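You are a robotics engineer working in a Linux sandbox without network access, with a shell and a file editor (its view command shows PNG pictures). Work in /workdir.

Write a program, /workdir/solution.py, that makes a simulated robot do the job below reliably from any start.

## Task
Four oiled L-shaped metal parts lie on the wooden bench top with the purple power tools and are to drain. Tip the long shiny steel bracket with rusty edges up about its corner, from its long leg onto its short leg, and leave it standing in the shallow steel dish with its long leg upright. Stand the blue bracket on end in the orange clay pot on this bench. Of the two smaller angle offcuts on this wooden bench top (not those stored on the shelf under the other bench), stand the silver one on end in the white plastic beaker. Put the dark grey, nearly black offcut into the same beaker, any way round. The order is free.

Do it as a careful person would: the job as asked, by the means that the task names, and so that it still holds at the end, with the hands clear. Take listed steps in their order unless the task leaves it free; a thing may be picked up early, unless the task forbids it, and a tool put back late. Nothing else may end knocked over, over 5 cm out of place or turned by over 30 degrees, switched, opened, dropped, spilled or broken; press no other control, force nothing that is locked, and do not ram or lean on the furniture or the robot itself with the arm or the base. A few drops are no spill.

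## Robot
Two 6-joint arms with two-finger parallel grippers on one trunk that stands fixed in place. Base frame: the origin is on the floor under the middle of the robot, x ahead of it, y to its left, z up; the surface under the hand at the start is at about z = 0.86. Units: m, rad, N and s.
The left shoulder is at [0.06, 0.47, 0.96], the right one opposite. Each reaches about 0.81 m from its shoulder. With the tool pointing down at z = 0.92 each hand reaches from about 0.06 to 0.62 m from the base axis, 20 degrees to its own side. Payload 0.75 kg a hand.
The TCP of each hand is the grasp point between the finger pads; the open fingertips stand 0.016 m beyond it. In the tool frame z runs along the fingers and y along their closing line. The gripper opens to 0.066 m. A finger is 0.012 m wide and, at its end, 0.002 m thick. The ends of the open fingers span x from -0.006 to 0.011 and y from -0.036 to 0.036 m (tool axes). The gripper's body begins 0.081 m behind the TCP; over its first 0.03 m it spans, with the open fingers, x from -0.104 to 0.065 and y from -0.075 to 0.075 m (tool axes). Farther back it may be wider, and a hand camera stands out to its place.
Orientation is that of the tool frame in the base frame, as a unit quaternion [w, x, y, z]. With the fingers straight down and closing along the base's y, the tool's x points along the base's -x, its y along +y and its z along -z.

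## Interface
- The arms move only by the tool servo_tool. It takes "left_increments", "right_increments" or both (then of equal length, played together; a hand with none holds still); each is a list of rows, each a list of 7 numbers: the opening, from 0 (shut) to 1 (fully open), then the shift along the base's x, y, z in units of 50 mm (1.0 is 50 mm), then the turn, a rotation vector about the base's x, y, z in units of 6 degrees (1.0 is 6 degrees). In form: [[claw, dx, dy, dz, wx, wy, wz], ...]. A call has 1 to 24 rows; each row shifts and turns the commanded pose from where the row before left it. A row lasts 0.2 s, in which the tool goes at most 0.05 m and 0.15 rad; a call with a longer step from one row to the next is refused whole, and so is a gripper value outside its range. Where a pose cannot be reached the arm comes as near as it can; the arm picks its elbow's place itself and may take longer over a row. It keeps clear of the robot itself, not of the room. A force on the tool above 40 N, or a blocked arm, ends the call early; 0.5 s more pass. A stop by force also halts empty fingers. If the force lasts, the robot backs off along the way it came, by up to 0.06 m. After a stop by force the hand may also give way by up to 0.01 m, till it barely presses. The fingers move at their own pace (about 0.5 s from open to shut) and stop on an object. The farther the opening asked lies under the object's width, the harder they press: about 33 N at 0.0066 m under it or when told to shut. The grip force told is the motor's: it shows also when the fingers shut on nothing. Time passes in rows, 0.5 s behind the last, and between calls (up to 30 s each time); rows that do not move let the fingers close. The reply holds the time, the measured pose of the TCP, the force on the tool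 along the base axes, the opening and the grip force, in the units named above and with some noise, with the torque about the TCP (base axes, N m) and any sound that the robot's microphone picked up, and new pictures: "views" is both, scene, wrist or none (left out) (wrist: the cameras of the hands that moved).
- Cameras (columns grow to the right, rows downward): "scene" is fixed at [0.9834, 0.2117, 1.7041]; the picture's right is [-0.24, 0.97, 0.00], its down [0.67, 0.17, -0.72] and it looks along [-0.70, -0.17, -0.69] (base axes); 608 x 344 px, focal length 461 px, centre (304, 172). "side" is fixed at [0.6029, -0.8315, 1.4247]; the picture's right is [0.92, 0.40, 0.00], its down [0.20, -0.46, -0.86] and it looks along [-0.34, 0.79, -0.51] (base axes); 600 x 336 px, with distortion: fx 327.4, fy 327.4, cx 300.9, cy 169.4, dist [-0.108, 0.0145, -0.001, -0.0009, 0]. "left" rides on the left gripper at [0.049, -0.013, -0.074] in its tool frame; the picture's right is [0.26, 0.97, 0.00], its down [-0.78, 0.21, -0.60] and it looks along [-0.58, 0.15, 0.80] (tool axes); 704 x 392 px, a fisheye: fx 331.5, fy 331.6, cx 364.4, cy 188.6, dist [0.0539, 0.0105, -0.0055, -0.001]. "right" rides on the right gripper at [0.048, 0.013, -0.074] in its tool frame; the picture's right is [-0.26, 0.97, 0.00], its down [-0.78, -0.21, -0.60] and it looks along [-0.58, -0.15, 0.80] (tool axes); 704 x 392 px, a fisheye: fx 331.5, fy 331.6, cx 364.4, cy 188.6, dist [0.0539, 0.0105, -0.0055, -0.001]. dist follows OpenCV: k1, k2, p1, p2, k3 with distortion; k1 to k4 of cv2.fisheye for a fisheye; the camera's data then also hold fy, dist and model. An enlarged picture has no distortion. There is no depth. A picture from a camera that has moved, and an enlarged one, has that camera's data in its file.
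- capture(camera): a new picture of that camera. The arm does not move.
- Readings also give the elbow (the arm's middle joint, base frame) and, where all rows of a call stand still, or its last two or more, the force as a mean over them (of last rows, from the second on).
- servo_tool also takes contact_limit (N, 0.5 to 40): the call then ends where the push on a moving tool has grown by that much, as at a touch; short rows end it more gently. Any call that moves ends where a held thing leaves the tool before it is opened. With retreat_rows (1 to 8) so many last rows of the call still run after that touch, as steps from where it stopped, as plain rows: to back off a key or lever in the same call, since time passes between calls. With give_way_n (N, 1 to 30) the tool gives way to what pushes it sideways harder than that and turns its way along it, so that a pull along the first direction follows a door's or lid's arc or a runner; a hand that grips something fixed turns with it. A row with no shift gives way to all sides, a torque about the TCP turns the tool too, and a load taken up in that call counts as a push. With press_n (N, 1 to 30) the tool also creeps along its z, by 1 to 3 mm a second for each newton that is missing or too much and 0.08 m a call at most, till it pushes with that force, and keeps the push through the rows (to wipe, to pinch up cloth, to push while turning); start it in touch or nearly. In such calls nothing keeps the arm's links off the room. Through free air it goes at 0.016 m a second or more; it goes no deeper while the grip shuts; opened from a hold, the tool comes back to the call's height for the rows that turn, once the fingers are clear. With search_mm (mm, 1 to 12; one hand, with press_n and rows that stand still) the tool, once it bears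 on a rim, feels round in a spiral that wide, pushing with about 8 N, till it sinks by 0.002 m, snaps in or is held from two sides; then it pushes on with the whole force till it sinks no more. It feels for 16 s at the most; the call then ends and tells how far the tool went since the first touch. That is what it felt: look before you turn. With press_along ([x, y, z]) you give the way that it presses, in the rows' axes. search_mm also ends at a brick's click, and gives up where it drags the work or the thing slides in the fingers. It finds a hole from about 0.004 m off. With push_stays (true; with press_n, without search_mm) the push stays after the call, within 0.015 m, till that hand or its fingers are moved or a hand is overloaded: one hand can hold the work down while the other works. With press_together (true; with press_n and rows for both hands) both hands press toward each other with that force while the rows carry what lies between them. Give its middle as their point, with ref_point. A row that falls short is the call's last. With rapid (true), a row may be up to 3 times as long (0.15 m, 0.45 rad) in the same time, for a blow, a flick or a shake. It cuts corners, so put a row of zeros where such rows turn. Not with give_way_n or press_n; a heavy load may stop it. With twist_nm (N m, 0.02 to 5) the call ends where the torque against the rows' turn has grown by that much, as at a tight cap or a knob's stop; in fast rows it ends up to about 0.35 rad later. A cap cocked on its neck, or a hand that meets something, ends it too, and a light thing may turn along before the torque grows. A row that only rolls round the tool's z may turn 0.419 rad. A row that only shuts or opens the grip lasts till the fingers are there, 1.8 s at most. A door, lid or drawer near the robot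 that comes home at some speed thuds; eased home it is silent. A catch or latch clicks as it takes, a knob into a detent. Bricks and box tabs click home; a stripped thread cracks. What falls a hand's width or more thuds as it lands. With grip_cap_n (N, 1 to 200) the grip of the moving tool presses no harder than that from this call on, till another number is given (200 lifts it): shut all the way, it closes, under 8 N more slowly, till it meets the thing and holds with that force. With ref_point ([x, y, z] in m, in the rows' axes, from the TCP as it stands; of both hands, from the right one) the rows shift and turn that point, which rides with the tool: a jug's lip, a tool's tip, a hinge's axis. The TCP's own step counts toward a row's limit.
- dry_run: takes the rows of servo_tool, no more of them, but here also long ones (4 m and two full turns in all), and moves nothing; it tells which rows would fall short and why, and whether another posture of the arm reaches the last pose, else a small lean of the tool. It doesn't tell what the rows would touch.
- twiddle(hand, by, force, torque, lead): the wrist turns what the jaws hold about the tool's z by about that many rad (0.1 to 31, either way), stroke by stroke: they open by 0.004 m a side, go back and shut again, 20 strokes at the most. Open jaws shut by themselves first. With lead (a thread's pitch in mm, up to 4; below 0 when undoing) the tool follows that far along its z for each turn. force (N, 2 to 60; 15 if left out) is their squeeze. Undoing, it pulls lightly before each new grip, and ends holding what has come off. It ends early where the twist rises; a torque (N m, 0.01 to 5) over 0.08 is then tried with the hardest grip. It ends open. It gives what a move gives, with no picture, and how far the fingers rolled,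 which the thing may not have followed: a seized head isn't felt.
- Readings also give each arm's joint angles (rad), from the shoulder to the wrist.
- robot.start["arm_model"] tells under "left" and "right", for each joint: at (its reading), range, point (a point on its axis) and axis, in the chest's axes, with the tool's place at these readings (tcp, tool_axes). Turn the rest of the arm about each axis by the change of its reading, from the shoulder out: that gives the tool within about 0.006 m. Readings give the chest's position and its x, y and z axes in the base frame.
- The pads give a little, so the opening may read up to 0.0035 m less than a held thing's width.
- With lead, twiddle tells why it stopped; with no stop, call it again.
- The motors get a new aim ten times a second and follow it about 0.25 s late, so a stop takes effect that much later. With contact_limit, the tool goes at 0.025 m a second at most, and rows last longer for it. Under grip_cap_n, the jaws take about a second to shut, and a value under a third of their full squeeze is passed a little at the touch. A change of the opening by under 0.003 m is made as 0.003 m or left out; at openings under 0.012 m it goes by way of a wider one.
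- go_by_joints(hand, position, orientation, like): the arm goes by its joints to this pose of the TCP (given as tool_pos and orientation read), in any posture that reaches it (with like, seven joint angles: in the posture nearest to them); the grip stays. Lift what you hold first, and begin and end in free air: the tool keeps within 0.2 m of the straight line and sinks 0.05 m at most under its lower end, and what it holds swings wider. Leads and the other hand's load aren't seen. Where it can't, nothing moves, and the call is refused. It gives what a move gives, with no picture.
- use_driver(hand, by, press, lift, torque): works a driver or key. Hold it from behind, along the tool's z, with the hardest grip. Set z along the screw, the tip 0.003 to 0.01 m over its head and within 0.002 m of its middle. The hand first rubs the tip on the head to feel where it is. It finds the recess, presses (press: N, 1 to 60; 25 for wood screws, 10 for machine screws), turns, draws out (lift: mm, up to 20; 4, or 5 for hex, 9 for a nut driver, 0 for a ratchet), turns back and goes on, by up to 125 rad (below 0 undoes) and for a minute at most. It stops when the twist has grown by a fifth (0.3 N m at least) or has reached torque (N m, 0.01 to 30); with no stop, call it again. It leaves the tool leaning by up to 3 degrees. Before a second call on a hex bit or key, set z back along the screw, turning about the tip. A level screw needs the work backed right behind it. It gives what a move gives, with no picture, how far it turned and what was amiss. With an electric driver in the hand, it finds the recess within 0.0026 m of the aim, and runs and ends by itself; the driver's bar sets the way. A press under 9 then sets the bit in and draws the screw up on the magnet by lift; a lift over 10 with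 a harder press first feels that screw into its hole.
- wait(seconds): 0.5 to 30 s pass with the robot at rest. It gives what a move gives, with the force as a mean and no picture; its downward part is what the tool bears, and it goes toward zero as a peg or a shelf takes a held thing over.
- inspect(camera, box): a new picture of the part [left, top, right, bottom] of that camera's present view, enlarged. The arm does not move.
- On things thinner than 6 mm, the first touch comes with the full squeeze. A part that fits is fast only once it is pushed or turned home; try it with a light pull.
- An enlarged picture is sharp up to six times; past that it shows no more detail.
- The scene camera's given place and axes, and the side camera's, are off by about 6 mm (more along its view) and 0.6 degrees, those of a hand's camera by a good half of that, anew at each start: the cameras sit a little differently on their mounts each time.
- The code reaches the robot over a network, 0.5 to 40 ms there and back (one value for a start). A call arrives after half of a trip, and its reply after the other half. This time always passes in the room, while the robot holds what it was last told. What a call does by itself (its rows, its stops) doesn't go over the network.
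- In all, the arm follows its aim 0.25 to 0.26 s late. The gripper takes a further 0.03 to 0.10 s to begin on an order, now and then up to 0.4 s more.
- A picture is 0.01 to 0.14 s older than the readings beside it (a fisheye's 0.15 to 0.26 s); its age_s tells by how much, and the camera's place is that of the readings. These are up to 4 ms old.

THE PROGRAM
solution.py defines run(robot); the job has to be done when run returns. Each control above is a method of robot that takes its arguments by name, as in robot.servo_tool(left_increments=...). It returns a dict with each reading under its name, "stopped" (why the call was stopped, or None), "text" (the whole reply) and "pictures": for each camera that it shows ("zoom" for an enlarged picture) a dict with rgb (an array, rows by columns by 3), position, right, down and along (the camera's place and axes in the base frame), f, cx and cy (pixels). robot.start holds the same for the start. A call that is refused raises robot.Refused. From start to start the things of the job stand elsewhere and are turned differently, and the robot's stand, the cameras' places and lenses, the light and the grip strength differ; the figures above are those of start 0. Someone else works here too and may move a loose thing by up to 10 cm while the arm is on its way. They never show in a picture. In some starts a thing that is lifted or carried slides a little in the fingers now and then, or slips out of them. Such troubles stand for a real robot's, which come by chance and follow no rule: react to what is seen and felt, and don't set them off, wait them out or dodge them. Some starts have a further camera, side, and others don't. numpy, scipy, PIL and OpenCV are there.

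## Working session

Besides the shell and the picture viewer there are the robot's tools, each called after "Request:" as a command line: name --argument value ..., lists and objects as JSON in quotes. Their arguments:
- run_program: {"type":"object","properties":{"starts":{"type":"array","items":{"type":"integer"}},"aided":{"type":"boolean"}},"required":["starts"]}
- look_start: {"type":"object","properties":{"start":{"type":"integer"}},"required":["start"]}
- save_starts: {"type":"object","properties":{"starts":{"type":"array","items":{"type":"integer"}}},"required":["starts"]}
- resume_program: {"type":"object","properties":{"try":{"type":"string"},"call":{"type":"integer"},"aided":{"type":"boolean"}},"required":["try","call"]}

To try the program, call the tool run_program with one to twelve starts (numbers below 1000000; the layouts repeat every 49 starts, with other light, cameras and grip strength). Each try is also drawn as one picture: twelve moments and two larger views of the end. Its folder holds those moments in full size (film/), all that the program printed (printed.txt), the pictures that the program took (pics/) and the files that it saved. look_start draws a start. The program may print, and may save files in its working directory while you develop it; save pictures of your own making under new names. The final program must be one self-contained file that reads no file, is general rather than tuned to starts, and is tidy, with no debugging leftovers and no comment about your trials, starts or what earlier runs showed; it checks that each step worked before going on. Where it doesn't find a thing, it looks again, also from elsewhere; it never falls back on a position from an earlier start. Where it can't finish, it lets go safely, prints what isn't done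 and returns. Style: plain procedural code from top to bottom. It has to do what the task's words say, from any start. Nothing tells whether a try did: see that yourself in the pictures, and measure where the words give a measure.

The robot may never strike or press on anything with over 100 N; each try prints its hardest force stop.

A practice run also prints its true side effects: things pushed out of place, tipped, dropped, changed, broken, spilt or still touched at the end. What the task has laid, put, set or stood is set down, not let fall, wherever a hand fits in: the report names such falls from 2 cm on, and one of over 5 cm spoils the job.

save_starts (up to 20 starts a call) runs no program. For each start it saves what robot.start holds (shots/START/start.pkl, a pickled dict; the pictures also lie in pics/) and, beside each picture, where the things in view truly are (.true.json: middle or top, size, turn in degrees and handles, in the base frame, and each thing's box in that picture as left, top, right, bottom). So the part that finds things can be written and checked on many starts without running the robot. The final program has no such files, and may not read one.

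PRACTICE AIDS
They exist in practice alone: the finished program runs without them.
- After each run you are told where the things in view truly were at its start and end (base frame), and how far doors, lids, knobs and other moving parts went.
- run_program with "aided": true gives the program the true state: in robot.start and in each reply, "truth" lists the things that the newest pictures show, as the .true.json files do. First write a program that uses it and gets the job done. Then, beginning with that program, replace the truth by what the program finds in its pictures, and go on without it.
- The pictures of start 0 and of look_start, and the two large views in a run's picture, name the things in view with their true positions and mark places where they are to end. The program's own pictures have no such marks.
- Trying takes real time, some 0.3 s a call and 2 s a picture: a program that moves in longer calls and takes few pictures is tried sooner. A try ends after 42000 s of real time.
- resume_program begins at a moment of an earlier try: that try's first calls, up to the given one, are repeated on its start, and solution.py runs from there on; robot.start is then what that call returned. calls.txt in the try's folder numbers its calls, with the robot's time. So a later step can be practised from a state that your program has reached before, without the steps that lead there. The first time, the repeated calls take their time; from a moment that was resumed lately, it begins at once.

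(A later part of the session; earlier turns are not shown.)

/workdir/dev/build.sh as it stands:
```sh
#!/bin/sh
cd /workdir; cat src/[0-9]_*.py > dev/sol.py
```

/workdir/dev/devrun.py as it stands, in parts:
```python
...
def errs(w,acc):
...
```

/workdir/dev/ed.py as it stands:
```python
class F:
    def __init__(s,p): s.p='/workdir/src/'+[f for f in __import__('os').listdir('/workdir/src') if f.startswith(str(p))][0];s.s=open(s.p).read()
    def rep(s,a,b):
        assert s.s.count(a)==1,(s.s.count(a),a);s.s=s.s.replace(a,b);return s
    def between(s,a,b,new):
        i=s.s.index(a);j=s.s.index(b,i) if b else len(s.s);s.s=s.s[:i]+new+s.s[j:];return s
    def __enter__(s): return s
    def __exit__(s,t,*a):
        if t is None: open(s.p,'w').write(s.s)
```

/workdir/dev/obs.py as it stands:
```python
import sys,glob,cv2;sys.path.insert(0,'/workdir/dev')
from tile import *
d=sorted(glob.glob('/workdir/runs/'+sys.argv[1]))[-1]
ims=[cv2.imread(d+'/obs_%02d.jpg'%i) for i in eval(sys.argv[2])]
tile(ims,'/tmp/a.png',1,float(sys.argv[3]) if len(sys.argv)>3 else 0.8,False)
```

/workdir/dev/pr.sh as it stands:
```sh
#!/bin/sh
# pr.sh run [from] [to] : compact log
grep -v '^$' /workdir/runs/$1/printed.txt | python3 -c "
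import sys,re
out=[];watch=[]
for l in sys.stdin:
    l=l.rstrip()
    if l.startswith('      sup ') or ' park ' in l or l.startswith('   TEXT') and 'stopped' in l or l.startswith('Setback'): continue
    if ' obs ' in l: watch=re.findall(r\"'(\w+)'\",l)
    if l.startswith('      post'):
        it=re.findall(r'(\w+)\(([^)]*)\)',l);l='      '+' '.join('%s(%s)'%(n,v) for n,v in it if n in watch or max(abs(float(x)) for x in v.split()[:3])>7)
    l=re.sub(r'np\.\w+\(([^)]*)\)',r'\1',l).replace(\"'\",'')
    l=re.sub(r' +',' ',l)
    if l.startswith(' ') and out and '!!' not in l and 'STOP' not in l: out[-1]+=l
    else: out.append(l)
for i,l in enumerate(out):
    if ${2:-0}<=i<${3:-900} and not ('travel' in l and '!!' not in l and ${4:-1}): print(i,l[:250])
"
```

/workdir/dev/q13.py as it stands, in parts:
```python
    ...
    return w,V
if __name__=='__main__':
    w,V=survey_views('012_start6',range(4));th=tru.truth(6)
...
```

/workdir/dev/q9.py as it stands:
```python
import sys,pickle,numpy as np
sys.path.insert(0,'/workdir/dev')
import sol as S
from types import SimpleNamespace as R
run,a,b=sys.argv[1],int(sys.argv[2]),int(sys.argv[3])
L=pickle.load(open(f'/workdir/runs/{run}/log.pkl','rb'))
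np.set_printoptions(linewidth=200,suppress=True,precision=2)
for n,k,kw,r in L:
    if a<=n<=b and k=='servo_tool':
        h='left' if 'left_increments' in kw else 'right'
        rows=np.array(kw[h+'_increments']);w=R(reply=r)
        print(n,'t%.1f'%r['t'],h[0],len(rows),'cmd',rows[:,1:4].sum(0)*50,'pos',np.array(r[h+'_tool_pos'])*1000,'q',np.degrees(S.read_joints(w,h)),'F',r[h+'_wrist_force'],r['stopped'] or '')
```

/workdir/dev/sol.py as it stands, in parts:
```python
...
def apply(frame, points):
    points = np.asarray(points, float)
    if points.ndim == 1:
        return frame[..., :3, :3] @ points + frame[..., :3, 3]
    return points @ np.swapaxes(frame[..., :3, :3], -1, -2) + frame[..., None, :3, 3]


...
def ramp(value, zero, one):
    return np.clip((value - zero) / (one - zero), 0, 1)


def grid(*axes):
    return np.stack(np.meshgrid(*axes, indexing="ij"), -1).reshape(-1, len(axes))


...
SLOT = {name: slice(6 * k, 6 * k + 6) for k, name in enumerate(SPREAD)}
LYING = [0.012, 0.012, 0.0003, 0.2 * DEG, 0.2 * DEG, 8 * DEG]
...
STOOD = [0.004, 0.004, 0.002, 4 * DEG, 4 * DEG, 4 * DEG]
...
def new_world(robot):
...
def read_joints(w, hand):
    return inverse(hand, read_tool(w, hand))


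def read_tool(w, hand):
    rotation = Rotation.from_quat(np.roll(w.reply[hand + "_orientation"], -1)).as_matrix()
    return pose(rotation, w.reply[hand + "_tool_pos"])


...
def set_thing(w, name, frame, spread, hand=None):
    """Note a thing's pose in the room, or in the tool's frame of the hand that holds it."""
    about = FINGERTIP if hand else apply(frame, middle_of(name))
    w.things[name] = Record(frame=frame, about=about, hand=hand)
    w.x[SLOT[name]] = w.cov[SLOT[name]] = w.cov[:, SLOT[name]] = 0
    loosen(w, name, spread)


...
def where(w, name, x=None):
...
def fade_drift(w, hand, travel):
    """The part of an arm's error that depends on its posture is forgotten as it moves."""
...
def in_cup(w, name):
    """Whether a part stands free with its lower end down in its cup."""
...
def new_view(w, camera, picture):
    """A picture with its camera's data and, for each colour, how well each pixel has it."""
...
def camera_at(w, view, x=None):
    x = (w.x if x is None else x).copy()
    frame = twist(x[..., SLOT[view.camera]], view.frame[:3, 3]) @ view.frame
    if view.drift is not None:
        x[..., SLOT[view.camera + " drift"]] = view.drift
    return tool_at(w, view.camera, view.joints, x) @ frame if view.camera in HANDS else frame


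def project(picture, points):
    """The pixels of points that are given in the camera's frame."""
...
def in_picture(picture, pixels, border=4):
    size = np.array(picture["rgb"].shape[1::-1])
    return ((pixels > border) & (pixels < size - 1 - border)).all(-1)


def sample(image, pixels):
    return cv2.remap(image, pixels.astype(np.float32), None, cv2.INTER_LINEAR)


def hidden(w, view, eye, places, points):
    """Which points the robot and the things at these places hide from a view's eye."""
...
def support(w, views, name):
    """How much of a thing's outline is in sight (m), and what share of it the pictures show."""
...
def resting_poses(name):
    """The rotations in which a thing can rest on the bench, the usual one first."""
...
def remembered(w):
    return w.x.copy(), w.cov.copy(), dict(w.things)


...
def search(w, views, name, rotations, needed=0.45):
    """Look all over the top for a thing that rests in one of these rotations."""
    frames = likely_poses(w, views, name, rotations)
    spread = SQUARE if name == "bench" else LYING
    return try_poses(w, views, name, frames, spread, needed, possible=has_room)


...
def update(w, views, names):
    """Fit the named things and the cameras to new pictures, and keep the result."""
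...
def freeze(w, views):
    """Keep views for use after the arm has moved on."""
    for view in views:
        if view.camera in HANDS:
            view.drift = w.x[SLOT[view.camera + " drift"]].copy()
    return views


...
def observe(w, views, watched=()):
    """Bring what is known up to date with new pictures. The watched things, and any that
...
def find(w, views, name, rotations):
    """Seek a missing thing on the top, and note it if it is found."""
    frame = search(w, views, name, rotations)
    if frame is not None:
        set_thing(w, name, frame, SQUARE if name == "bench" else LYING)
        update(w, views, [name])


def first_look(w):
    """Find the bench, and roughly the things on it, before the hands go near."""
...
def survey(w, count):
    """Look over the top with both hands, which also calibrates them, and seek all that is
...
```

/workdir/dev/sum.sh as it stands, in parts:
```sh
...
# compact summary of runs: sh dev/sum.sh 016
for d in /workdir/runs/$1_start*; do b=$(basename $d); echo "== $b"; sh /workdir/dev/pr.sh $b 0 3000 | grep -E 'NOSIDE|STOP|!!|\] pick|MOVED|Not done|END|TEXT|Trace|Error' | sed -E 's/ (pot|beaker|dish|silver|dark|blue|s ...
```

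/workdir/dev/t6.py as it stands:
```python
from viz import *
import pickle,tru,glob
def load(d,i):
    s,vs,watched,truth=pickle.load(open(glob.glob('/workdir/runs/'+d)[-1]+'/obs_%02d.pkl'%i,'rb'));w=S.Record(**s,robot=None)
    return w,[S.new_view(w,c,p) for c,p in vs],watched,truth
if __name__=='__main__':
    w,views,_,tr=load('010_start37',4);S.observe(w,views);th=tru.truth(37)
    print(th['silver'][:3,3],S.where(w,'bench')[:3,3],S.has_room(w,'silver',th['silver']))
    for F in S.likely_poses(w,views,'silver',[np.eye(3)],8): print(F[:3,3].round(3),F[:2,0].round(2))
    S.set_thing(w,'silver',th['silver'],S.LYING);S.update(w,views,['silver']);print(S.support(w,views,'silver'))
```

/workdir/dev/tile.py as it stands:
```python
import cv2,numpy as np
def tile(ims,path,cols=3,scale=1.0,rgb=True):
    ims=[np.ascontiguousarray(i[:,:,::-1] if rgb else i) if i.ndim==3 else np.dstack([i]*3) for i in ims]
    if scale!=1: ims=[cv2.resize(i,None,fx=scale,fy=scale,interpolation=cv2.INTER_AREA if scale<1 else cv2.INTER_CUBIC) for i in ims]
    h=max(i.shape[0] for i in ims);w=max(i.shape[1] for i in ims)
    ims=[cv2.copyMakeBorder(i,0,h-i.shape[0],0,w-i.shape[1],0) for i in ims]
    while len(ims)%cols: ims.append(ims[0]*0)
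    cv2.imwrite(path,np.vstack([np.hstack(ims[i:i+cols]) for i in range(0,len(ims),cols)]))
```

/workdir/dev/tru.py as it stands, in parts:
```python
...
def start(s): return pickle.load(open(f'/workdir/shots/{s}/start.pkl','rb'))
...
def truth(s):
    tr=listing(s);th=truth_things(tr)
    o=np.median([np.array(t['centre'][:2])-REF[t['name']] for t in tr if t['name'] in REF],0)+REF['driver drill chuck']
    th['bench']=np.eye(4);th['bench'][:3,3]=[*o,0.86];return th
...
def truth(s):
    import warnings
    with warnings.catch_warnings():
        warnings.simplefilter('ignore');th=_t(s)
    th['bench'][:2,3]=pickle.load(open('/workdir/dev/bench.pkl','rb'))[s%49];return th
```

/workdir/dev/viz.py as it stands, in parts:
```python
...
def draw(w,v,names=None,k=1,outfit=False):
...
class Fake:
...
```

```bash
cd /workdir/dev; export OMP_NUM_THREADS=1 OPENBLAS_NUM_THREADS=1; cat > q22.py <<'E'
# brightness of the offcuts' upper faces in fixed cameras
import viz,tru,glob,os,cv2,numpy as np,pickle,t6
import sol as S
def stats(v,w,F):
    image=v.image;logs=np.log(image+8);red,yellow,light=logs[...,0]-logs[...,1],logs[...,1]-logs[...,2],logs.mean(-1)
    wood=(red>0.12)&(red<0.45)&(yellow>0.28)&(yellow<0.7)&(light>4.2);light=light-(np.median(light[wood]) if wood.sum()>500 else 5)
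    P=S.apply(F,S.grid([.02,.024],np.linspace(-.06,.06,9),[.003]));cam=S.camera_at(w,v);px=S.project(v.picture,S.apply(S.inv(cam),P))
    eye=S.apply(S.inv(F),cam[:3,3])
    ok=S.in_picture(v.picture,px)&~S.hidden(w,v,cam[:3,3],{n:S.where(w,n) for n in w.things},P+.002*S.UP)
    if ok.sum()<6: return None
    return [float(np.median(S.sample(np.float32(a),px[ok][None]))) for a in (light,red+yellow)]
out={}
for run in sorted(glob.glob('/workdir/runs/01[2356]_start*')):
    b=os.path.basename(run)
    if '108' in b: continue
    for i in range(6):
        w,V,wa,_=t6.load(b,i)
        if i<3: continue
        S.observe(w,V,wa) if not wa else None
        for n in('silver','dark'):
            for v in V:
                if n in w.things and not w.things[n].hand:
                    s=stats(v,w,S.where(w,n))
                    if s: out.setdefault((n,'hand' if v.camera in S.HANDS else v.camera),[]).append(s)
for k,v in sorted(out.items()):
    v=np.array(v);print(k,len(v),'light',np.percentile(v[:,0],[0,5,25,50,75,95,100]).round(2),'sat',np.percentile(v[:,1],[0,5,50,95,100]).round(2))
out={}
for d in sorted(glob.glob('/workdir/shots/*')):
    s=int(os.path.basename(d));st=tru.start(s);w=S.new_world(viz.Fake(st));th=tru.truth(s)
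    V=[S.new_view(w,c,st['pictures'][c]) for c in w.fixed]
    for n in th:
        if n in S.COLOUR: S.set_thing(w,n,th[n],[.001,.001,.0003,.002,.002,.02])
    S.update(w,V,list(w.things))
    for n in('silver','dark'):
        for v in V:
            if n in w.things:
                r=stats(v,w,S.where(w,n))
                if r: out.setdefault((n,v.camera),[]).append(r+[s])
for k,v in sorted(out.items()):
    v=np.array(v);print(k,len(v),'light',np.percentile(v[:,0],[0,5,25,50,75,95,100]).round(2),'sat',np.percentile(v[:,1],[0,5,50,95,100]).round(2),v[v[:,0].argsort()[[0,1,-2,-1]],2])
E
python q22.py
```

```text
('dark', 'hand') 16 light [-0.43 -0.42 -0.38 -0.28 -0.18 -0.11 -0.11] sat [-0.04 -0.04  0.12  0.14  0.14]
('dark', 'scene') 26 light [-0.75 -0.74 -0.5  -0.4  -0.25 -0.17 -0.15] sat [0.03 0.03 0.1  0.21 0.23]
('dark', 'side') 17 light [-0.87 -0.86 -0.65 -0.49 -0.33 -0.29 -0.29] sat [0.09 0.09 0.11 0.17 0.17]
('silver', 'hand') 14 light [0.29 0.43 0.54 0.61 0.67 0.71 0.72] sat [-0.04 -0.03  0.    0.07  0.07]
('silver', 'scene') 20 light [0.25 0.26 0.34 0.41 0.51 0.71 0.72] sat [-0.05 -0.05  0.01  0.14  0.15]
('silver', 'side') 28 light [0.01 0.07 0.19 0.51 0.58 0.63 0.64] sat [-0.11 -0.07  0.05  0.14  0.15]
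('dark', 'scene') 54 light [-0.89 -0.8  -0.65 -0.52 -0.4  -0.17 -0.01] sat [0.03 0.08 0.16 0.25 0.4 ] [    44.     12.     28. 999999.]
('dark', 'side') 50 light [-0.86 -0.66 -0.4  -0.27 -0.16  0.03  0.1 ] sat [-0.02  0.01  0.12  0.23  0.28] [31337.    29.    40.     4.]
('silver', 'scene') 52 light [0.14 0.21 0.33 0.42 0.51 0.61 0.67] sat [-0.08 -0.01  0.03  0.09  0.12] [27. 41.  9. 28.]
('silver', 'side') 45 light [0.06 0.12 0.41 0.56 0.61 0.67 0.69] sat [-0.09 -0.06  0.02  0.08  0.11] [2001.   11.   50.    8.]
```

```bash
cd /workdir/dev; export OMP_NUM_THREADS=1 OPENBLAS_NUM_THREADS=1; cp sol.py sol_old.py; python - <<'E'
from ed import F
with F(3) as f:
    f.rep('''        "dark": plain * ramp(red + yellow, 0.65, 0.4) * ramp(light, -0.15, -0.45),
''','''        "dark": plain * np.maximum(ramp(red + yellow, 0.65, 0.4) * ramp(light, -0.15, -0.45),
                                   ramp(red + yellow, 0.38, 0.24) * ramp(light, 0.18, -0.06)),
''')
with F(5) as f:
    f.rep('''            find(w, views, name, resting_poses(name)[:None if count else 1])
''','''            find(w, views, name, resting_poses(name)[:None if count else 1])
    for name, twin in (OFFCUTS, OFFCUTS[::-1]):
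        if name not in w.things and twin in w.things:   # one may have been taken for the other
            kept = remembered(w)
            set_thing(w, name, where(w, twin), STOOD if in_cup(w, twin) else LYING)
            del w.things[twin]
            find(w, views, twin, resting_poses(twin)[:1])
            if twin not in w.things:
                w.x, w.cov, w.things = kept
''')
with F(1) as f:
    f.rep('''BRACKETS = ("steel", "blue")
''','''BRACKETS, OFFCUTS = ("steel", "blue"), ("silver", "dark")
''')
E
cd ..; sh dev/build.sh; cd dev; cat > first.py <<'E'
# first_look on all saved starts: python first.py module part
import sys,importlib,glob,os,numpy as np,tru,viz,find49
S=importlib.import_module(sys.argv[1]);bad={True:[],False:[]};side=sys.argv[2]=='side'
for d in sorted(glob.glob('/workdir/shots/*')):
    s=int(os.path.basename(d));st=tru.start(s);th=tru.truth(s)
    if not side: st['pictures'].pop('side')
    w=S.new_world(viz.Fake(st))
    try: S.first_look(w)
    except Exception as e: print(s,'EXC',repr(e)[:60]);continue
    o=[]
    for n in S.SEARCH_ORDER:
        if n not in th: continue
        if n not in w.things: o.append(n+'?')
        elif find49.err(n,S.where(w,n),th[n])>.035: o.append('%s!%.0f'%(n,1000*find49.err(n,S.where(w,n),th[n])))
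    if o: print(s,*o,end='; ',flush=True)
print()
E
(python first.py sol_old side > /tmp/f1; python first.py sol_old no > /tmp/f2) & (python first.py sol side > /tmp/f3; python first.py sol no > /tmp/f4); wait; for i in 1 3 2 4; do echo f$i; cat /tmp/f$i; done
```

```text
f1
39 silver!351; 
f3
39 silver!352; 
f2
0 dish?; 10 blue!86 dark!146 silver!430; 12 steel?; 13 pot!52 beaker!44 blue!49 dark!37 steel!38 silver!38; 2 dark?; 27 blue!42; 35 dark!35; 37 blue!43; 39 silver!342; 44 dish?; 50 blue!61; 500001 blue!50; 999999 dark?; 
f4
0 dish?; 10 blue!87 dark!229 steel?; 12 steel?; 13 pot!52 beaker!44 blue!48 dark!37 steel!37 silver!37; 2 dark!256 steel?; 27 blue!44; 35 dark!227 steel?; 37 blue!43; 39 dark? silver!364; 44 dish?; 50 blue!61; 
```

```bash
cd /workdir/dev; export OMP_NUM_THREADS=1 OPENBLAS_NUM_THREADS=1; cat > replay.py <<'E'
# replay first look + first survey of logged runs: python replay.py side|no part nparts
import sys,glob,os,numpy as np,tru,viz,find49,t6,time,json,cv2
import sol as S
def startpics(run):
    P={}
    for c in('scene','side','left','right'):
        j=json.load(open(f'{run}/pics/000_{c}.json'));P[c]=j
    return P
def one(run,side):
    b=os.path.basename(run);s=int(b.split('start')[1]);th=tru.truth(s)
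    w0,V,_,tr=t6.load(b,0)
    import pickle
    class R: start=dict(w0.reply,pictures={c:p for c,p in w0.fixed.items() if side or c!='side'})
    w=S.new_world(R)
    for h in S.HANDS:
        if w0.arms[h].sighted:
            sl=S.SLOT[h];w.x[sl]=w0.x[sl];w.cov[sl,sl]=w0.cov[sl,sl];w.arms[h].sighted=True
    w.reply=dict(w.reply)
    for h,y in(('left',.47),('right',-.47)): w.reply[h+'_tool_pos']=[.3,y,1.19];w.reply[h+'_orientation']=[0,0,1,0]
    fixed=[S.new_view(w,c,p) for c,p in w.fixed.items()]
    S.find(w,fixed,'bench',[np.eye(3)])
    for n in S.SEARCH_ORDER: S.find(w,fixed,n,[np.eye(3)])
    def rep():
        o=[]
        for n in S.SEARCH_ORDER:
            if n not in w.things: o.append(n+'?')
            elif n in th and find49.err(n,S.where(w,n),th[n])>.025: o.append('%s!%.0f'%(n,1000*find49.err(n,S.where(w,n),th[n])))
        return ' '.join(o)
    a=rep();k=[0]
    def go(w,hand,point,watched=(),rank=0):
        s_,vs,_,_=pickle.load(open(run+'/obs_%02d.pkl'%k[0],'rb'));k[0]+=1
        for h in S.HANDS:
            before=S.read_joints(w,h);old=w.reply;w.reply=s_['reply'];d=S.norm(S.read_joints(w,h)-before);w.reply=old;S.fade_drift(w,h,d)
        w.reply=s_['reply'];V=[S.new_view(w,c,p) for c,p in vs if side or c!='side'];S.observe(w,V);return S.freeze(w,V)
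    S.go_and_see=go;S.survey(w,0)
    print(b,'first:',a,'| survey:',rep(),'| min support %.2f'%min(S.support(w,[S.new_view(w,c,p) for c,p in w.fixed.items()],n)[1] for n in w.things),flush=True)
if __name__=='__main__':
    for run in sorted(glob.glob('/workdir/runs/'+(sys.argv[2] if len(sys.argv)>2 else '01[2356]')+'_start*')): one(run,sys.argv[1]=='side')
E
python replay.py side > /tmp/f1 2>&1 & python replay.py no > /tmp/f2 2>&1; wait; cut -c1-120 /tmp/f1 /tmp/f2
```

```text
012_start0 first:  | survey:  | min support 0.63
012_start6 first:  | survey:  | min support 0.58
013_start1 first:  | survey:  | min support 0.54
013_start25 first:  | survey:  | min support 0.55
013_start3 first:  | survey:  | min support 0.57
013_start7 first:  | survey:  | min support 0.68
015_start50 first:  | survey:  | min support 0.61
015_start68 first:  | survey:  | min support 0.65
015_start74 first:  | survey:  | min support 0.57
015_start84 first:  | survey:  | min support 0.67
016_start100 first:  | survey:  | min support 0.55
016_start102 first:  | survey:  | min support 0.65
016_start103 first:  | survey:  | min support 0.60
016_start106 first:  | survey:  | min support 0.67
016_start107 first:  | survey:  | min support 0.53
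016_start108 first:  | survey:  | min support 0.53
016_start109 first:  | survey:  | min support 0.56
016_start110 first:  | survey:  | min support 0.68
012_start0 first: dish? | survey:  | min support 0.69
012_start6 first: beaker!26 blue!26 | survey:  | min support 0.62
013_start1 first:  | survey:  | min support 0.55
013_start25 first:  | survey:  | min support 0.53
013_start3 first:  | survey:  | min support 0.57
013_start7 first:  | survey:  | min support 0.68
015_start50 first:  | survey:  | min support 0.54
015_start68 first:  | survey:  | min support 0.66
015_start74 first:  | survey:  | min support 0.57
015_start84 first:  | survey:  | min support 0.00
016_start100 first:  | survey:  | min support 0.61
016_start102 first:  | survey:  | min support 0.66
016_start103 first:  | survey:  | min support 0.57
016_start106 first:  | survey:  | min support 0.70
016_start107 first:  | survey:  | min support 0.57
016_start108 first:  | survey:  | min support 0.53
016_start109 first:  | survey:  | min support 0.56
016_start110 first:  | survey:  | min support 0.68
```

```bash
cd /workdir; sh dev/pr.sh 016_start102 46 66 0 | cut -c1-220; python dev/q9.py 016_start102 138 146 | cut -c1-170; sh dev/pr.sh 016_start103 109 172 | cut -c1-220 | grep -v -E 'settle|seek|get_clear'
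```

```text
46 [103 t136] pick tip blue left c1.6
47 [103 t136] travel left off [-1.4 -0.1 1.1] lag [ 0.3 1. -0.6] w 0.0619 F [-17.8, 12.0, -3.2] calls-> 105
48 [108 t144] obs 15 [blue] cpu 0.6 0.85/0.92 blue(-1 2 1 y-0) corner [488 155 -1]
49 [109 t146] settle left off [0.8 0.2 2.4] lag [0.8 0.2 2.4] w 0.0619 F [-21.3, 13.2, -1.7] calls-> 110
50 [113 t147] obs 16 [blue] cpu 0.6 0.60/0.94 blue(-1 2 1 y-1) corner [488 155 -1]
51 [114 t150] settle left off [0.8 1. 0.8] lag [0.9 0.9 0.7] w 0.0619 F [3.6, -2.4, 5.1] calls-> 114
52 [114 t150] touch_down left off [ 1.1 -0.6 0.7] lag [ 0.4 -1.6 1. ] w 0.0609 F [6.5, -4.3, 9.2] calls-> 123
53 [124 t161] tip_up tip blue left c1.6
54 [128 t164] obs 17 [blue] cpu 0.5 0.47/0.99 blue(-1 2 1 t30/30) corner [485 153 0] grip [97 0 2] up 60
55 [132 t167] obs 18 [blue] cpu 0.5 0.54/0.96 blue(-1 2 1 t64/64) corner [486 153 0] grip [97 0 3] up 26
56 [136 t171] obs 19 [blue] cpu 0.5 0.57/0.84 blue(-1 2 0 t90/89) corner [485 155 0] grip [98 0 3] up 0
57 [141 t174] obs 20 [blue] cpu 0.6 0.59/0.84 blue(-1 2 0 t90/90) corner [484 156 21] grip [97 -1 3] up 1
58 [141 t174] stand_in_cup tip blue left c1.6
59 [141 t174] travel left off [ 2.4 2.1 -0. ] lag [1.9 1.9 1. ] w 0.0394 F [-3.7, -2.3, 0.0] calls-> 144
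60 [147 t193] obs 21 [blue, pot] MOVED [blue] cpu 2.2 0.77/0.92 1.07/0.85 pot(-1 2 1) blue(-1 2 1 t126/126) corner [597 287 139] grip [98 1 6] up 36
61 [147 t193] travel left off [-2.3 1.2 0.2] lag [-1.1 -0.5 -0.2] w 0.0394 F [19.9, -1.9, 2.5] calls-> 148
62 [151 t199] obs 22 [blue, pot] cpu 0.6 0.71/0.99 1.22/0.89 pot(-1 2 1) blue(-2 1 2 t90/90) corner [601 357 117] grip [97 0 5] up 0
63 [152 t201] settle left off [0.8 1.4 0.5] lag [0.8 1. 0.8] w 0.0394 F [-2.2, 0.4, -4.2] calls-> 157
64 [160 t205] obs 23 [blue, pot] cpu 0.6 0.70/0.99 1.18/0.89 pot(-1 2 1) blue(-2 2 2 t90/90) corner [603 358 111] grip [97 0 5] up 0
65 [161 t209] settle left off [0.9 0.7 1.3] lag [0.8 0.7 1.3] w 0.0394 F [-15.0, 2.8, -2.7] calls-> 162
138 t174.1 l 5 cmd [-0.32 -0.96 50.03] pos [474.2 159.  975.5] q [ 55.59  38.29  66.5  -56.19  91.08 -73.47] F [1.0, -0.8, -10.4] 
142 t184.8 l 24 cmd [ 52.83 154.41 108.26] pos [ 532.8  309.5 1088.8] q [ 23.87  25.19  50.18 -12.98  96.93  -8.39] F [19.5, -9.9, 3.8] 
143 t190.1 l 24 cmd [41.39 43.1  -4.07] pos [ 568.8  355.4 1105.4] q [-0.94 25.53 53.87 37.96 90.01 58.03] F [2.1, 0.7, 3.9] 
144 t193.0 l 12 cmd [ 17.16  13.28 -12.74] pos [ 588.   369.4 1090.8] q [-8.54 32.06 58.12 62.93 90.64 92.87] F [-3.7, -2.3, 0.0] 
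109 [267 t333] pick tip blue left c1.8
111 [274 t352] obs 36 [blue] cpu 0.3 0.91/0.97 blue(-1 1 1 y-0) corner [400 23 0]
113 [278 t354] obs 37 [blue] cpu 0.3 0.62/0.98 blue(-1 1 1 y-0) corner [400 23 0]
115 [279 t356] touch_down left off [ 1.2 1. -1.7] lag [1.2 0.3 1. ] w 0.0615 F [-0.4, 2.7, 7.3] calls-> 289
116 [290 t369] tip_up tip blue left c1.8
117  STOPPED call 291 stopped in row 8 (left hand): the held thing left the tool; the commanded pose is now the measured one
118  !! tip_up: stopped in row 8 (left hand): the held thing left the tool; the commanded pose is now the measured one
123 [299 t388] obs 38 [] cpu 0.5 
124 [299 t388] next_plan cpu 0 {opening: 0.062, slide: 0.0, facing: 1, first: -0.524, last: -1.047}
125 [299 t388] pick tip blue left c4.6
128 [305 t402] obs 39 [blue] cpu 0.3 0.90/0.97 blue(-2 2 1 y0) corner [400 26 -1]
130 [309 t404] obs 40 [blue] cpu 0.3 0.62/0.95 blue(-2 2 1 y0) corner [400 26 0]
132 [311 t407] touch_down left off [ 2.3 0.5 -1.9] lag [ 2.3 -0.5 1. ] w 0.0615 F [-4.1, 4.3, 5.1] calls-> 320
133 [321 t419] tip_up tip blue left c4.6
134  STOPPED call 322 stopped in row 8 (left hand): the held thing left the tool; the commanded pose is now the measured one
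135  !! tip_up: stopped in row 8 (left hand): the held thing left the tool; the commanded pose is now the measured one
140 [330 t437] obs 41 [] cpu 0.5 
141 [330 t437] next_plan cpu 4 {opening: 0.032, then: 1.383}
142 [330 t437] pick shift blue left c2.1
145 [336 t456] obs 42 [blue] cpu 0.3 0.96/0.95 blue(-2 2 1 y-0) corner [401 32 0]
147 [341 t459] obs 43 [blue] cpu 0.3 0.92/0.94 blue(-2 2 1 y-0) corner [401 32 0]
149 [348 t466] obs 44 [blue] cpu 0.3 0.77/0.97 blue(-1 1 1 y0 t1/1) corner [398 34 42] grip [ 3 2 19]
150 [348 t466] lay_down shift blue left c2.1
152  STOPPED call 349 stopped in row 8 (left hand): the held thing left the tool; the commanded pose is now the measured one
153  !! travel: stopped in row 8 (left hand): the held thing left the tool; the commanded pose is now the measured one
154  !! lay_down: stopped in row 8 (left hand): the held thing left the tool; the commanded pose is now the measured one
158 [357 t484] obs 45 [] cpu 0.4 
159 [357 t484] next_plan cpu 0 {opening: 0.062, slide: 0.0, facing: -1, first: 0.349, last: 0.698}
160 [357 t484] pick tip blue left c3.7
162 [361 t489] obs 46 [blue] cpu 0.4 0.59/0.93 blue(-1 1 1 y0) corner [392 63 0]
164 [365 t491] obs 47 [blue] cpu 0.4 0.55/0.96 blue(-2 2 1 y0) corner [391 63 0]
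166 [366 t493] touch_down left off [ 0.8 0.1 -0.7] lag [ 0.2 -0.6 1. ] w 0.0615 F [0.0, 0.5, 7.8] calls-> 375
167 [376 t505] tip_up tip blue left c3.7
168 [380 t507] obs 48 [blue] cpu 0.4 0.39/0.99 blue(-1 1 1 y0 t29/29) corner [388 67 0] grip [90 0 0] up 61
169 [384 t510] obs 49 [blue] cpu 0.4 0.52/0.74 blue(-1 1 0 t58/58) corner [386 71 0] grip [89 0 3] up 32
170 [388 t515] obs 50 [blue] cpu 0.4 0.60/0.96 blue(-1 1 -0 t88/88) corner [386 73 0] grip [90 0 4] up 2
171 [393 t518] obs 51 [blue] cpu 0.4 0.61/0.95 blue(-2 1 0 t87/87) corner [385 75 21] grip [90 0 4] up 3
```

```bash
cd /workdir; python dev/obs.py 016_start102 '[19,20,21]' 0.55
```

```text
(no output)
```

View /tmp/a.png

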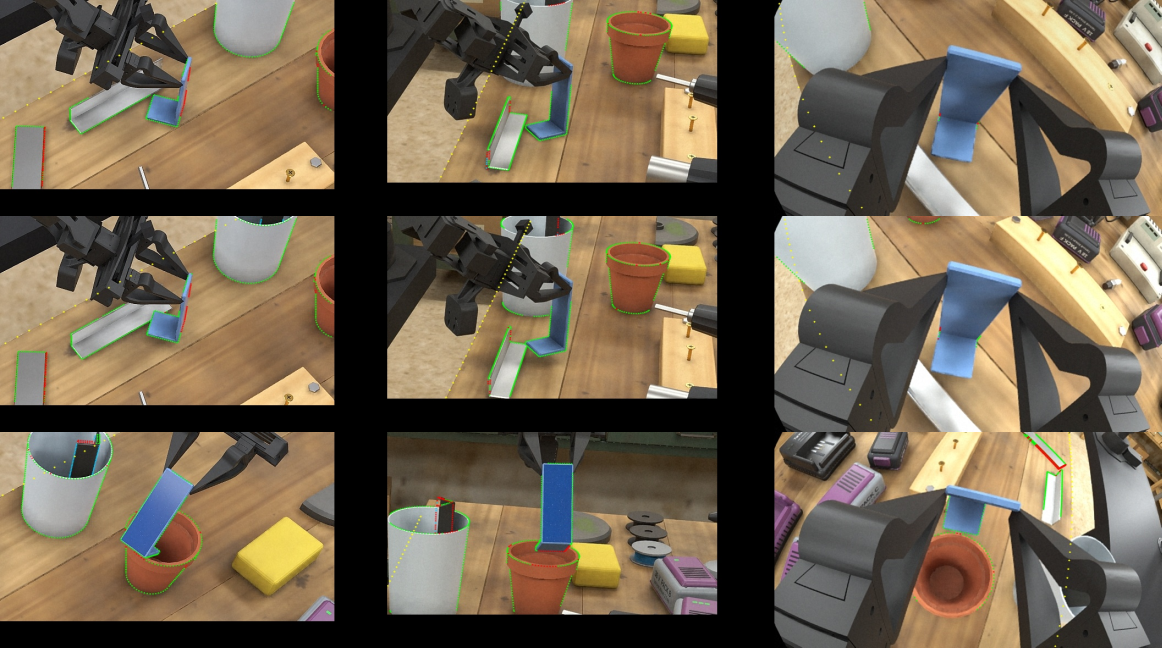

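```bash
cd /workdir; cat > dev/q23.py <<'E'
import glob,re,sys,subprocess,os
for d in sorted(glob.glob('/workdir/runs/'+sys.argv[1]+'_start*')):
    L=subprocess.run(['sh','/workdir/dev/pr.sh',os.path.basename(d),'0','3000'],capture_output=True,text=True).stdout.split('\n')
    for i,l in enumerate(L):
        m=re.search(r'pick tip (\w+) (\w+)',l)
        if m:
            p=re.search(r'slide: ([\d.]+), facing: (-?1), first: (-?[\d.]+), last: (-?[\d.]+)',L[i-1]);o=[]
            for k in L[i+1:]:
                if 'next_plan' in k: break
                g=re.search(r'grip \[\s*(-?\d+)\s+(-?\d+)\s+(-?\d+)\](?: up (\d+))?',k)
                if g: o.append('%s%s(%s,%s)'%('|' if 'pot]' in k or 'dish]' in k else '',g[4],g[1],g[3]))
                if 'STOPPED' in k: o.append('STOP')
            if p: print(os.path.basename(d)[4:].replace('start',''),m[1],m[2][0],'s'+p[1],'f'+p[2],round(float(p[3])*57.3),round(float(p[4])*57.3),*o)
E
python dev/q23.py '01[56]' | sort -k2,2 -k5,5 -k7,7n
```

```text
100 blue l s0.0 f-1 -40 -30 61(82,6) 27(84,9) 1(85,10) 1(85,11) |1(90,10) |0(90,10)
74 blue l s0.0 f-1 -40 -20 60(81,6) 29(82,10) 0(83,11) 1(84,11) |0(86,12) |0(86,12)
103 blue l s0.0 f-1 20 40 61(90,0) 32(89,3) 2(90,4) 3(90,4) |0(89,4) |1(89,3)
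102 blue l s0.0 f1 -20 -60 60(97,2) 26(97,3) 0(98,3) 1(97,3) |36(98,6) |0(97,5) |0(97,5)
103 blue l s0.0 f1 -30 -60 STOP
103 blue l s0.0 f1 -30 -60 STOP
108 blue l s0.0 f1 -30 -60 59(99,2) 31(99,3) 2(98,4) 1(99,4) |0(99,5) |0(99,5)
109 blue l s0.0 f1 -10 -60 60(89,0) 28(88,1) 1(88,0) 1(89,1) |2(94,1) |1(94,1)
50 blue l s0.04 f1 -20 -60 62(91,1) 32(92,2) 6(92,2) |1(91,2) |0(92,2)
68 blue l s0.0 f1 -10 -60 58(95,0) 27(95,1) 0(94,1) 1(94,1) |0(95,1) |0(95,1)
68 blue l s0.08 f1 -10 -60 59(99,1) 31(99,2) 6(100,2) |36(103,4) 31(106,6) STOP
106 blue l s0.0 f1 0 -40 58(92,-1) 29(91,2) 2(93,2) 3(93,2) |1(93,2) |0(93,2)
107 blue l s0.0 f1 20 -40 57(93,3) 24(92,3) 0(92,4) 1(92,4) |2(99,3) |1(99,4)
84 blue l s0.0 f1 -10 -40 58(98,1) 28(96,2) 1(95,3) 0(94,3) |1(97,4) |0(98,4)
110 blue l s0.0 f1 50 10 57(92,7) 29(96,6) 3(94,8) 3(94,8) |1(94,9) |0(94,9)
109 steel r s0.0 f-1 -40 -30 STOP
107 steel r s0.0 f-1 -40 -20 59(133,12) 27(138,12) 5(137,12) 0(136,12) 1(136,11) |1(137,11) |0(136,11)
100 steel r s0.0 f-1 30 40 58(146,5) 29(145,7) 0(146,7) 1(151,7) |0(151,7) |0(152,7)
102 steel r s0.0 f1 20 -60 58(131,4) 27(132,5) 2(134,4) 0(131,4) |0(131,5) |0(131,4)
103 steel r s0.0 f1 10 -60 56(134,5) 24(138,4) 2(137,3) 1(138,3) |1(133,1) |0(132,0)
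106 steel r s0.0 f1 0 -60 59(138,7) 26(141,6) 1(141,6) 1(143,7) |0(142,6) |1(141,5)
108 steel r s0.0 f1 20 -60 56(132,6) 24(134,5) 1(133,4) 1(132,3) |1(131,4) |0(131,4)
110 steel r s0.0 f1 10 -60 58(134,5) 24(132,3) 1(133,3) 1(134,4) |1(135,3) |0(135,2)
50 steel r s0.0 f1 20 -60 57(132,5) 25(132,5) 1(127,5) 1(128,5) |1(126,5) |0(125,4)
68 steel r s0.0 f1 -20 -60 60(144,5) 27(143,4) 0(143,3) 1(142,2) |0(141,2) |1(141,2)
74 steel r s0.0 f1 -10 -60 58(141,4) 26(140,2) 0(139,2) 1(139,2) |0(140,2) |0(139,2)
84 steel r s0.0 f1 20 0 58(131,6) 26(131,10) 0(131,10) 1(132,10) |0(133,9) |0(133,9)
109 steel r s0.0 f1 50 30 57(133,8) 26(136,11) 0(138,13) 0(138,13) |0(138,12) |0(138,12)
```

```bash
cd /workdir/dev; export OMP_NUM_THREADS=1 OPENBLAS_NUM_THREADS=1; cat > regress.py <<'E'
# replay logged observations with a module: python regress.py module 'glob' filtername out
import sys,glob,os,importlib,pickle,numpy as np,re
S=importlib.import_module(sys.argv[1]);sys.modules['sol']=S
import devrun
res={}
for run in sorted(glob.glob('/workdir/runs/'+sys.argv[2]+'_start*')):
    for f in sorted(glob.glob(run+'/obs_*.pkl')):
        s,vs,wa,tr=pickle.load(open(f,'rb'))
        if not wa or (sys.argv[3]!='all' and sys.argv[3] not in wa): continue
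        w=S.Record(**s,robot=None);V=[S.new_view(w,c,p) for c,p in vs];moved=[]
        if not hasattr(S,'_bp'): S._bp=S.better_pose
        def bp(w,views,name,watched):
            r=S._bp(w,views,name,watched)
            if r is not None: moved.append(name)
            return r
        S.better_pose=bp
        try: S.observe(w,V,wa)
        except S.Setback as e: moved.append('GONE')
        res[os.path.basename(run),int(f[-6:-4])]=dict(moved=moved,sup={n:S.support(w,V,n) for n in wa if n in w.things},err=devrun.errs(w,tr),state={n:'held' if w.things[n].hand else 'cup' if n in S.PARTS and S.in_cup(w,n) else 'free' for n in wa if n in w.things})
pickle.dump(res,open(sys.argv[4],'wb'))
E
python regress.py sol_old '01[56]' dark /tmp/r_old.pkl & python regress.py sol '01[56]' dark /tmp/r_new.pkl; wait; cat > cmp.py <<'E'
import pickle,sys,numpy as np,re
A,B=[pickle.load(open(f,'rb')) for f in sys.argv[1:3]];n=sys.argv[3]
for st in('free','held','cup'):
    ks=[k for k in A if A[k]['state'].get(n)==st and B[k]['state'].get(n)==st]
    for R in(A,B): print(st,len(ks),np.percentile([R[k]['sup'][n][1] for k in ks],[0,5,25,50,75]).round(2))
g=lambda r:(re.findall(n+r'\([^)]*\)',r['err']) or [''])[0]
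for k in A:
    if A[k]['moved'] or B[k]['moved'] or n in B[k]['sup'] and B[k]['sup'][n][1]<.5: print(k,A[k]['state'].get(n),*[(R[k]['moved'],np.round(R[k]['sup'].get(n,0),2).tolist(),g(R[k])) for R in(A,B)])
E
python cmp.py /tmp/r_old.pkl /tmp/r_new.pkl dark
```

```text
free 34 [0.64 0.67 0.73 0.81 0.85]
free 34 [0.78 0.83 0.86 0.88 0.92]
held 42 [0.41 0.52 0.67 0.76 0.85]
held 42 [0.4  0.54 0.75 0.83 0.87]
cup 32 [0.15 0.41 0.54 0.63 0.68]
cup 32 [0.19 0.45 0.66 0.7  0.75]
('015_start50', 34) cup (['dark'], [0.55, 0.15], 'dark(-12 -0 -13 t97/90)') ([], [0.51, 0.19], 'dark(-10 -6 -2 t95/90)')
('015_start50', 49) cup (['dark'], [0.63, 0.54], 'dark(-2 -4 -2 t90/90)') (['dark'], [0.61, 0.62], 'dark(-2 -5 -1 t91/90)')
('015_start84', 18) cup ([], [0.61, 0.35], 'dark(5 3 1 t88/90)') ([], [0.61, 0.42], 'dark(5 4 1 t88/90)')
('016_start100', 9) cup (['dark'], [0.55, 0.64], 'dark(-2 3 -0 t90/90)') (['dark'], [0.54, 0.7], 'dark(-1 2 -1 t90/90)')
('016_start103', 13) cup ([], [0.18, 0.74], 'dark(1 0 0 t90/90)') (['silver'], [0.19, 0.75], 'dark(1 0 0 t90/90)')
('016_start109', 48) held (['dark'], [0.82, 0.52], 'dark(-2 -1 -1 y-0 t3/1)') ([], [0.8, 0.89], 'dark(-2 -0 -0 y-0 t1/1)')
('016_start109', 49) held (['dark'], [0.38, 0.72], 'dark(-3 1 -0 t89/89)') (['dark'], [0.38, 0.71], 'dark(-3 1 0 t89/89)')
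('016_start110', 51) held ([], [0.22, 0.41], 'dark(-4 1 -0 t87/90)') ([], [0.22, 0.4], 'dark(-4 1 -0 t87/90)')
('016_start110', 53) held ([], [0.29, 0.53], 'dark(-1 2 1 t90/90)') ([], [0.3, 0.49], 'dark(-2 2 -0 t89/90)')
('016_start110', 54) cup ([], [0.39, 0.48], 'dark(-0 2 -2 t91/90)') ([], [0.39, 0.47], 'dark(0 3 -2 t91/90)')
```

```bash
cd /workdir/dev; export OMP_NUM_THREADS=1 OPENBLAS_NUM_THREADS=1; cat > see.py <<'E'
# replay observations with the current code and draw: python see.py scale run:i run:i ...
import sys,t6,viz,cv2,devrun,numpy as np
import sol as S
rows=[]
for a in sys.argv[2:]:
    r,i=a.split(':');w,V,wa,tr=t6.load(r,int(i));print(a,wa,'pre ',devrun.errs(w,tr))
    try: S.observe(w,V,wa)
    except S.Setback as e: print(e)
    print('   post',devrun.errs(w,tr),{n:np.round(S.support(w,V,n),2).tolist() for n in wa if n in w.things})
    ims=[viz.draw(w,v) for v in V];ims=[cv2.resize(m,(int(m.shape[1]*344/m.shape[0]),344)) for m in ims];m=np.hstack(ims);rows.append(np.pad(m,((0,0),(0,1850-m.shape[1]),(0,0))))
m=np.vstack(rows);k=float(sys.argv[1]);cv2.imwrite('/tmp/a.png',cv2.resize(m,None,fx=k,fy=k,interpolation=cv2.INTER_AREA)[...,::-1])
E
python see.py 0.75 015_start50:34 016_start109:49 016_start110:51; sh pr.sh 015_start50 98 106 | cut -c1-200
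```

```text
015_start50:34 ['beaker', 'dark', 'silver'] pre  pot(-4 -4 0) beaker(-4 -5 1) blue(-5 -5 1 y-1) dish(-6 -5 -1) steel(-6 -5 -0 t91/90) silver(-2 -3 -0 t93/90) dark(-6 -3 -3 t90/90)
   post pot(-3 -3 0) beaker(-3 -4 1) blue(-4 -4 1 y-1) dish(-5 -5 -1) steel(-5 -5 -0 t91/90) silver(-0 -1 -0 t93/90) dark(-10 -6 -2 t95/90) {'beaker': [1.44, 0.96], 'dark': [0.51, 0.19], 'silver': [0.52, 0.81]}
016_start109:49 ['dark', 'beaker', 'silver'] pre  pot(-2 -0 0) beaker(-2 -0 1) blue(-2 0 0 t87/88) dark(-1 -0 -0 t88/89) dish(-1 -1 -1) silver(-2 -0 -0 t90/90) steel(1 -1 0 t90/90)
   post pot(-2 -0 0) beaker(-2 -1 1) blue(-1 0 0 t87/88) dark(-3 1 0 t89/89) dish(-1 -1 -1) silver(-2 -0 -0 t90/90) steel(1 -1 0 t90/90) {'dark': [0.38, 0.71], 'beaker': [1.26, 0.94], 'silver': [0.32, 0.89]}
016_start110:51 ['dark', 'beaker', 'silver'] pre  pot(-0 0 0) beaker(-1 1 1) blue(0 0 1 t89/89) dark(0 2 -3 t89/90) dish(-1 0 -1) silver(4 0 -2 t96/90) steel(-1 1 -0 t90/90)
   post pot(-0 0 0) beaker(-0 0 1) blue(0 0 1 t89/89) dark(-4 1 -0 t87/90) dish(-1 0 -1) silver(5 0 -2 t96/90) steel(-1 1 -0 t90/90) {'dark': [0.22, 0.4], 'beaker': [0.62, 0.96], 'silver': [0.15, 0.63]}
98 [234 t280] settle left off [-1. -0.6 0.1] lag [-1.1 -0.9 0.2] w 0.0026 F [10.2, -9.9, 7.7] calls-> 234
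99 [237 t280] obs 33 [dark, beaker] cpu 0.6 0.35/0.65 1.12/0.97 beaker(-4 -5 1) dark(-4 -5 -1 t89/90) up 1
100 [238 t285] settle left off [-1. -0.1 -1.2] lag [-1. -0.4 -1.2] w 0.0026 F [-1.2, 4.0, -9.5] calls-> 240
101 [240 t286] touch_down left off [ 1.8 -1.5 -3.3] lag [ 2.6 -1.5 0.9] w 0.0026 F [-1.3, 2.0, -3.6] calls-> 252
102 [252 t297] let_go left
103 [257 t305] check_cup left beaker dark
105 [262 t310] obs 34 [beaker, dark, silver] MOVED [dark] cpu 2.9 1.45/0.95 0.55/0.15 0.52/0.82 beaker(-3 -5 1) silver(-0 -2 -0 t93/90) dark(-12 -0 -13 t97/90) up 7 up 3
```

View /tmp/a.png

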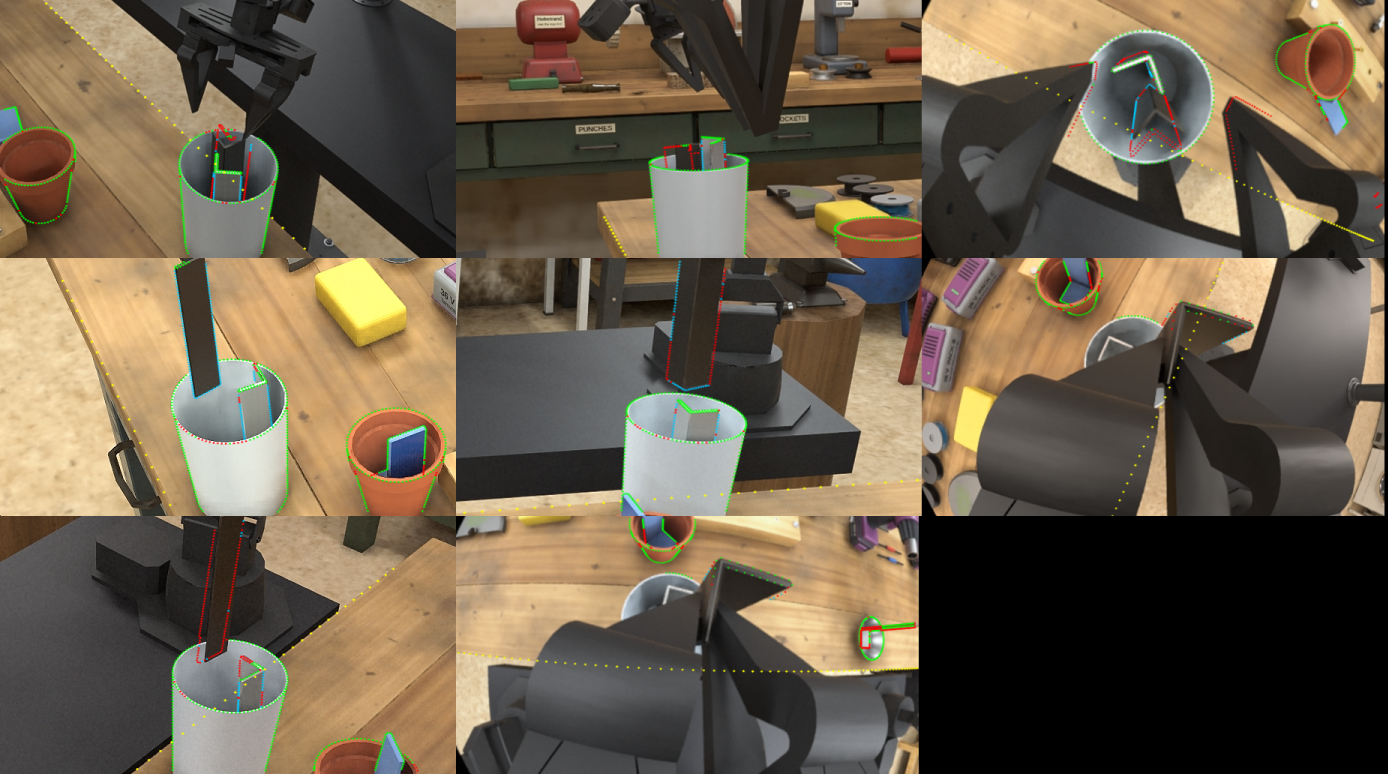

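```bash
cd /workdir/dev; export OMP_NUM_THREADS=1 OPENBLAS_NUM_THREADS=1; cat > q24.py <<'E'
import t6,viz,cv2,numpy as np,glob,os,pickle
import sol as S
w,V,wa,tr=t6.load('015_start50',34);print(w.reply['left_width'],V[-1].picture.get('age_s'),w.arms['left'].sighted)
a=viz.draw(w,V[-1]);print(S.support(w,V[-1:],'left'));S.observe(w,V,wa);b=viz.draw(w,V[-1]);print(S.support(w,V[-1:],'left'))
cv2.imwrite('/tmp/a.png',np.hstack([a,b])[...,::-1])
for run in sorted(glob.glob('/workdir/runs/01[56]_start*')):
    o=[]
    for f in sorted(glob.glob(run+'/obs_*.pkl')):
        s,vs,wa,tr=pickle.load(open(f,'rb'));c=vs[-1][0]
        if c in S.HANDS and s['reply'][c+'_width']>.06:
            w=S.Record(**s,robot=None);v=S.new_view(w,*vs[-1]);o.append('%s%.0f'%(c[0] if w.arms[c].sighted else c[0].upper(),10*S.support(w,[v],c)[1]))
    print(os.path.basename(run)[4:],*o)
E
python q24.py
```

```text
0.0659 0.232 True
(np.float64(0.14247309615648396), np.float64(0.09281746290958373))
(np.float64(0.14247309615648396), np.float64(0.10063605072883226))
start50 r9 r9 l3 l8 l3 r9 r9 r5 r5 r6 r5 l1 r8 r7 r9 l2 l5 l8 r9 l6
start68 r9 r8 l6 l9 l5 l3 l2 r4 r4 r4 l6 l2 l3 l1 l9 l2 l1 l8 r9 l7
start74 r6 r9 l6 l9 r9 r8 r9 r6 r8 r6 l3 l3 l2 l8 l3 r6 l3
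start84 r9 r8 l4 l3 r7 r4 r9 l3 l4 l2 l2 l3 r9 l5
start100 r8 r8 l3 l2 l3 r7 r8 r9 r7 l4 l1 l1 l4 r8 l5
start102 r8 r9 l2 l8 l3 l0 l0 l4 r6 r7 r5 r5 r5 r5 l3 r8 l2
start103 r8 r8 l5 l3 l3 l4 r3 r3 r7 r6 r8 r8 l3 l2 r8 l2 l2 r7 l4 l9 l10 l7 r6 l7
start106 r8 r9 l5 l8 l3 l3 r8 r8 r8 r8 r8 r9 l4 l2 l6 r8 l8
start107 r7 r8 l5 l7 l1 l0 l7 l4 l2 l6 l4 l7 r7 r7 r6 l8 l7
start108 r9 r8 l2 l7 r9 r9 l7 l7 r6 r7 l6 l3 l1 r6 r3 r4 r5 r8 r10 l0 l1 l2 r9 l6 r8 r8 l2 l3 r7 r9 l7 l3
start109 r6 r7 l2 l5 r5 r5 r8 r6 r6 r7 l3 l3 l2 l6 l2 r9 l6
start110 r8 r8 l1 l3 r4 r5 r8 r4 r4 r7 l1 l2 l2 l4 l3 r9 l6
```

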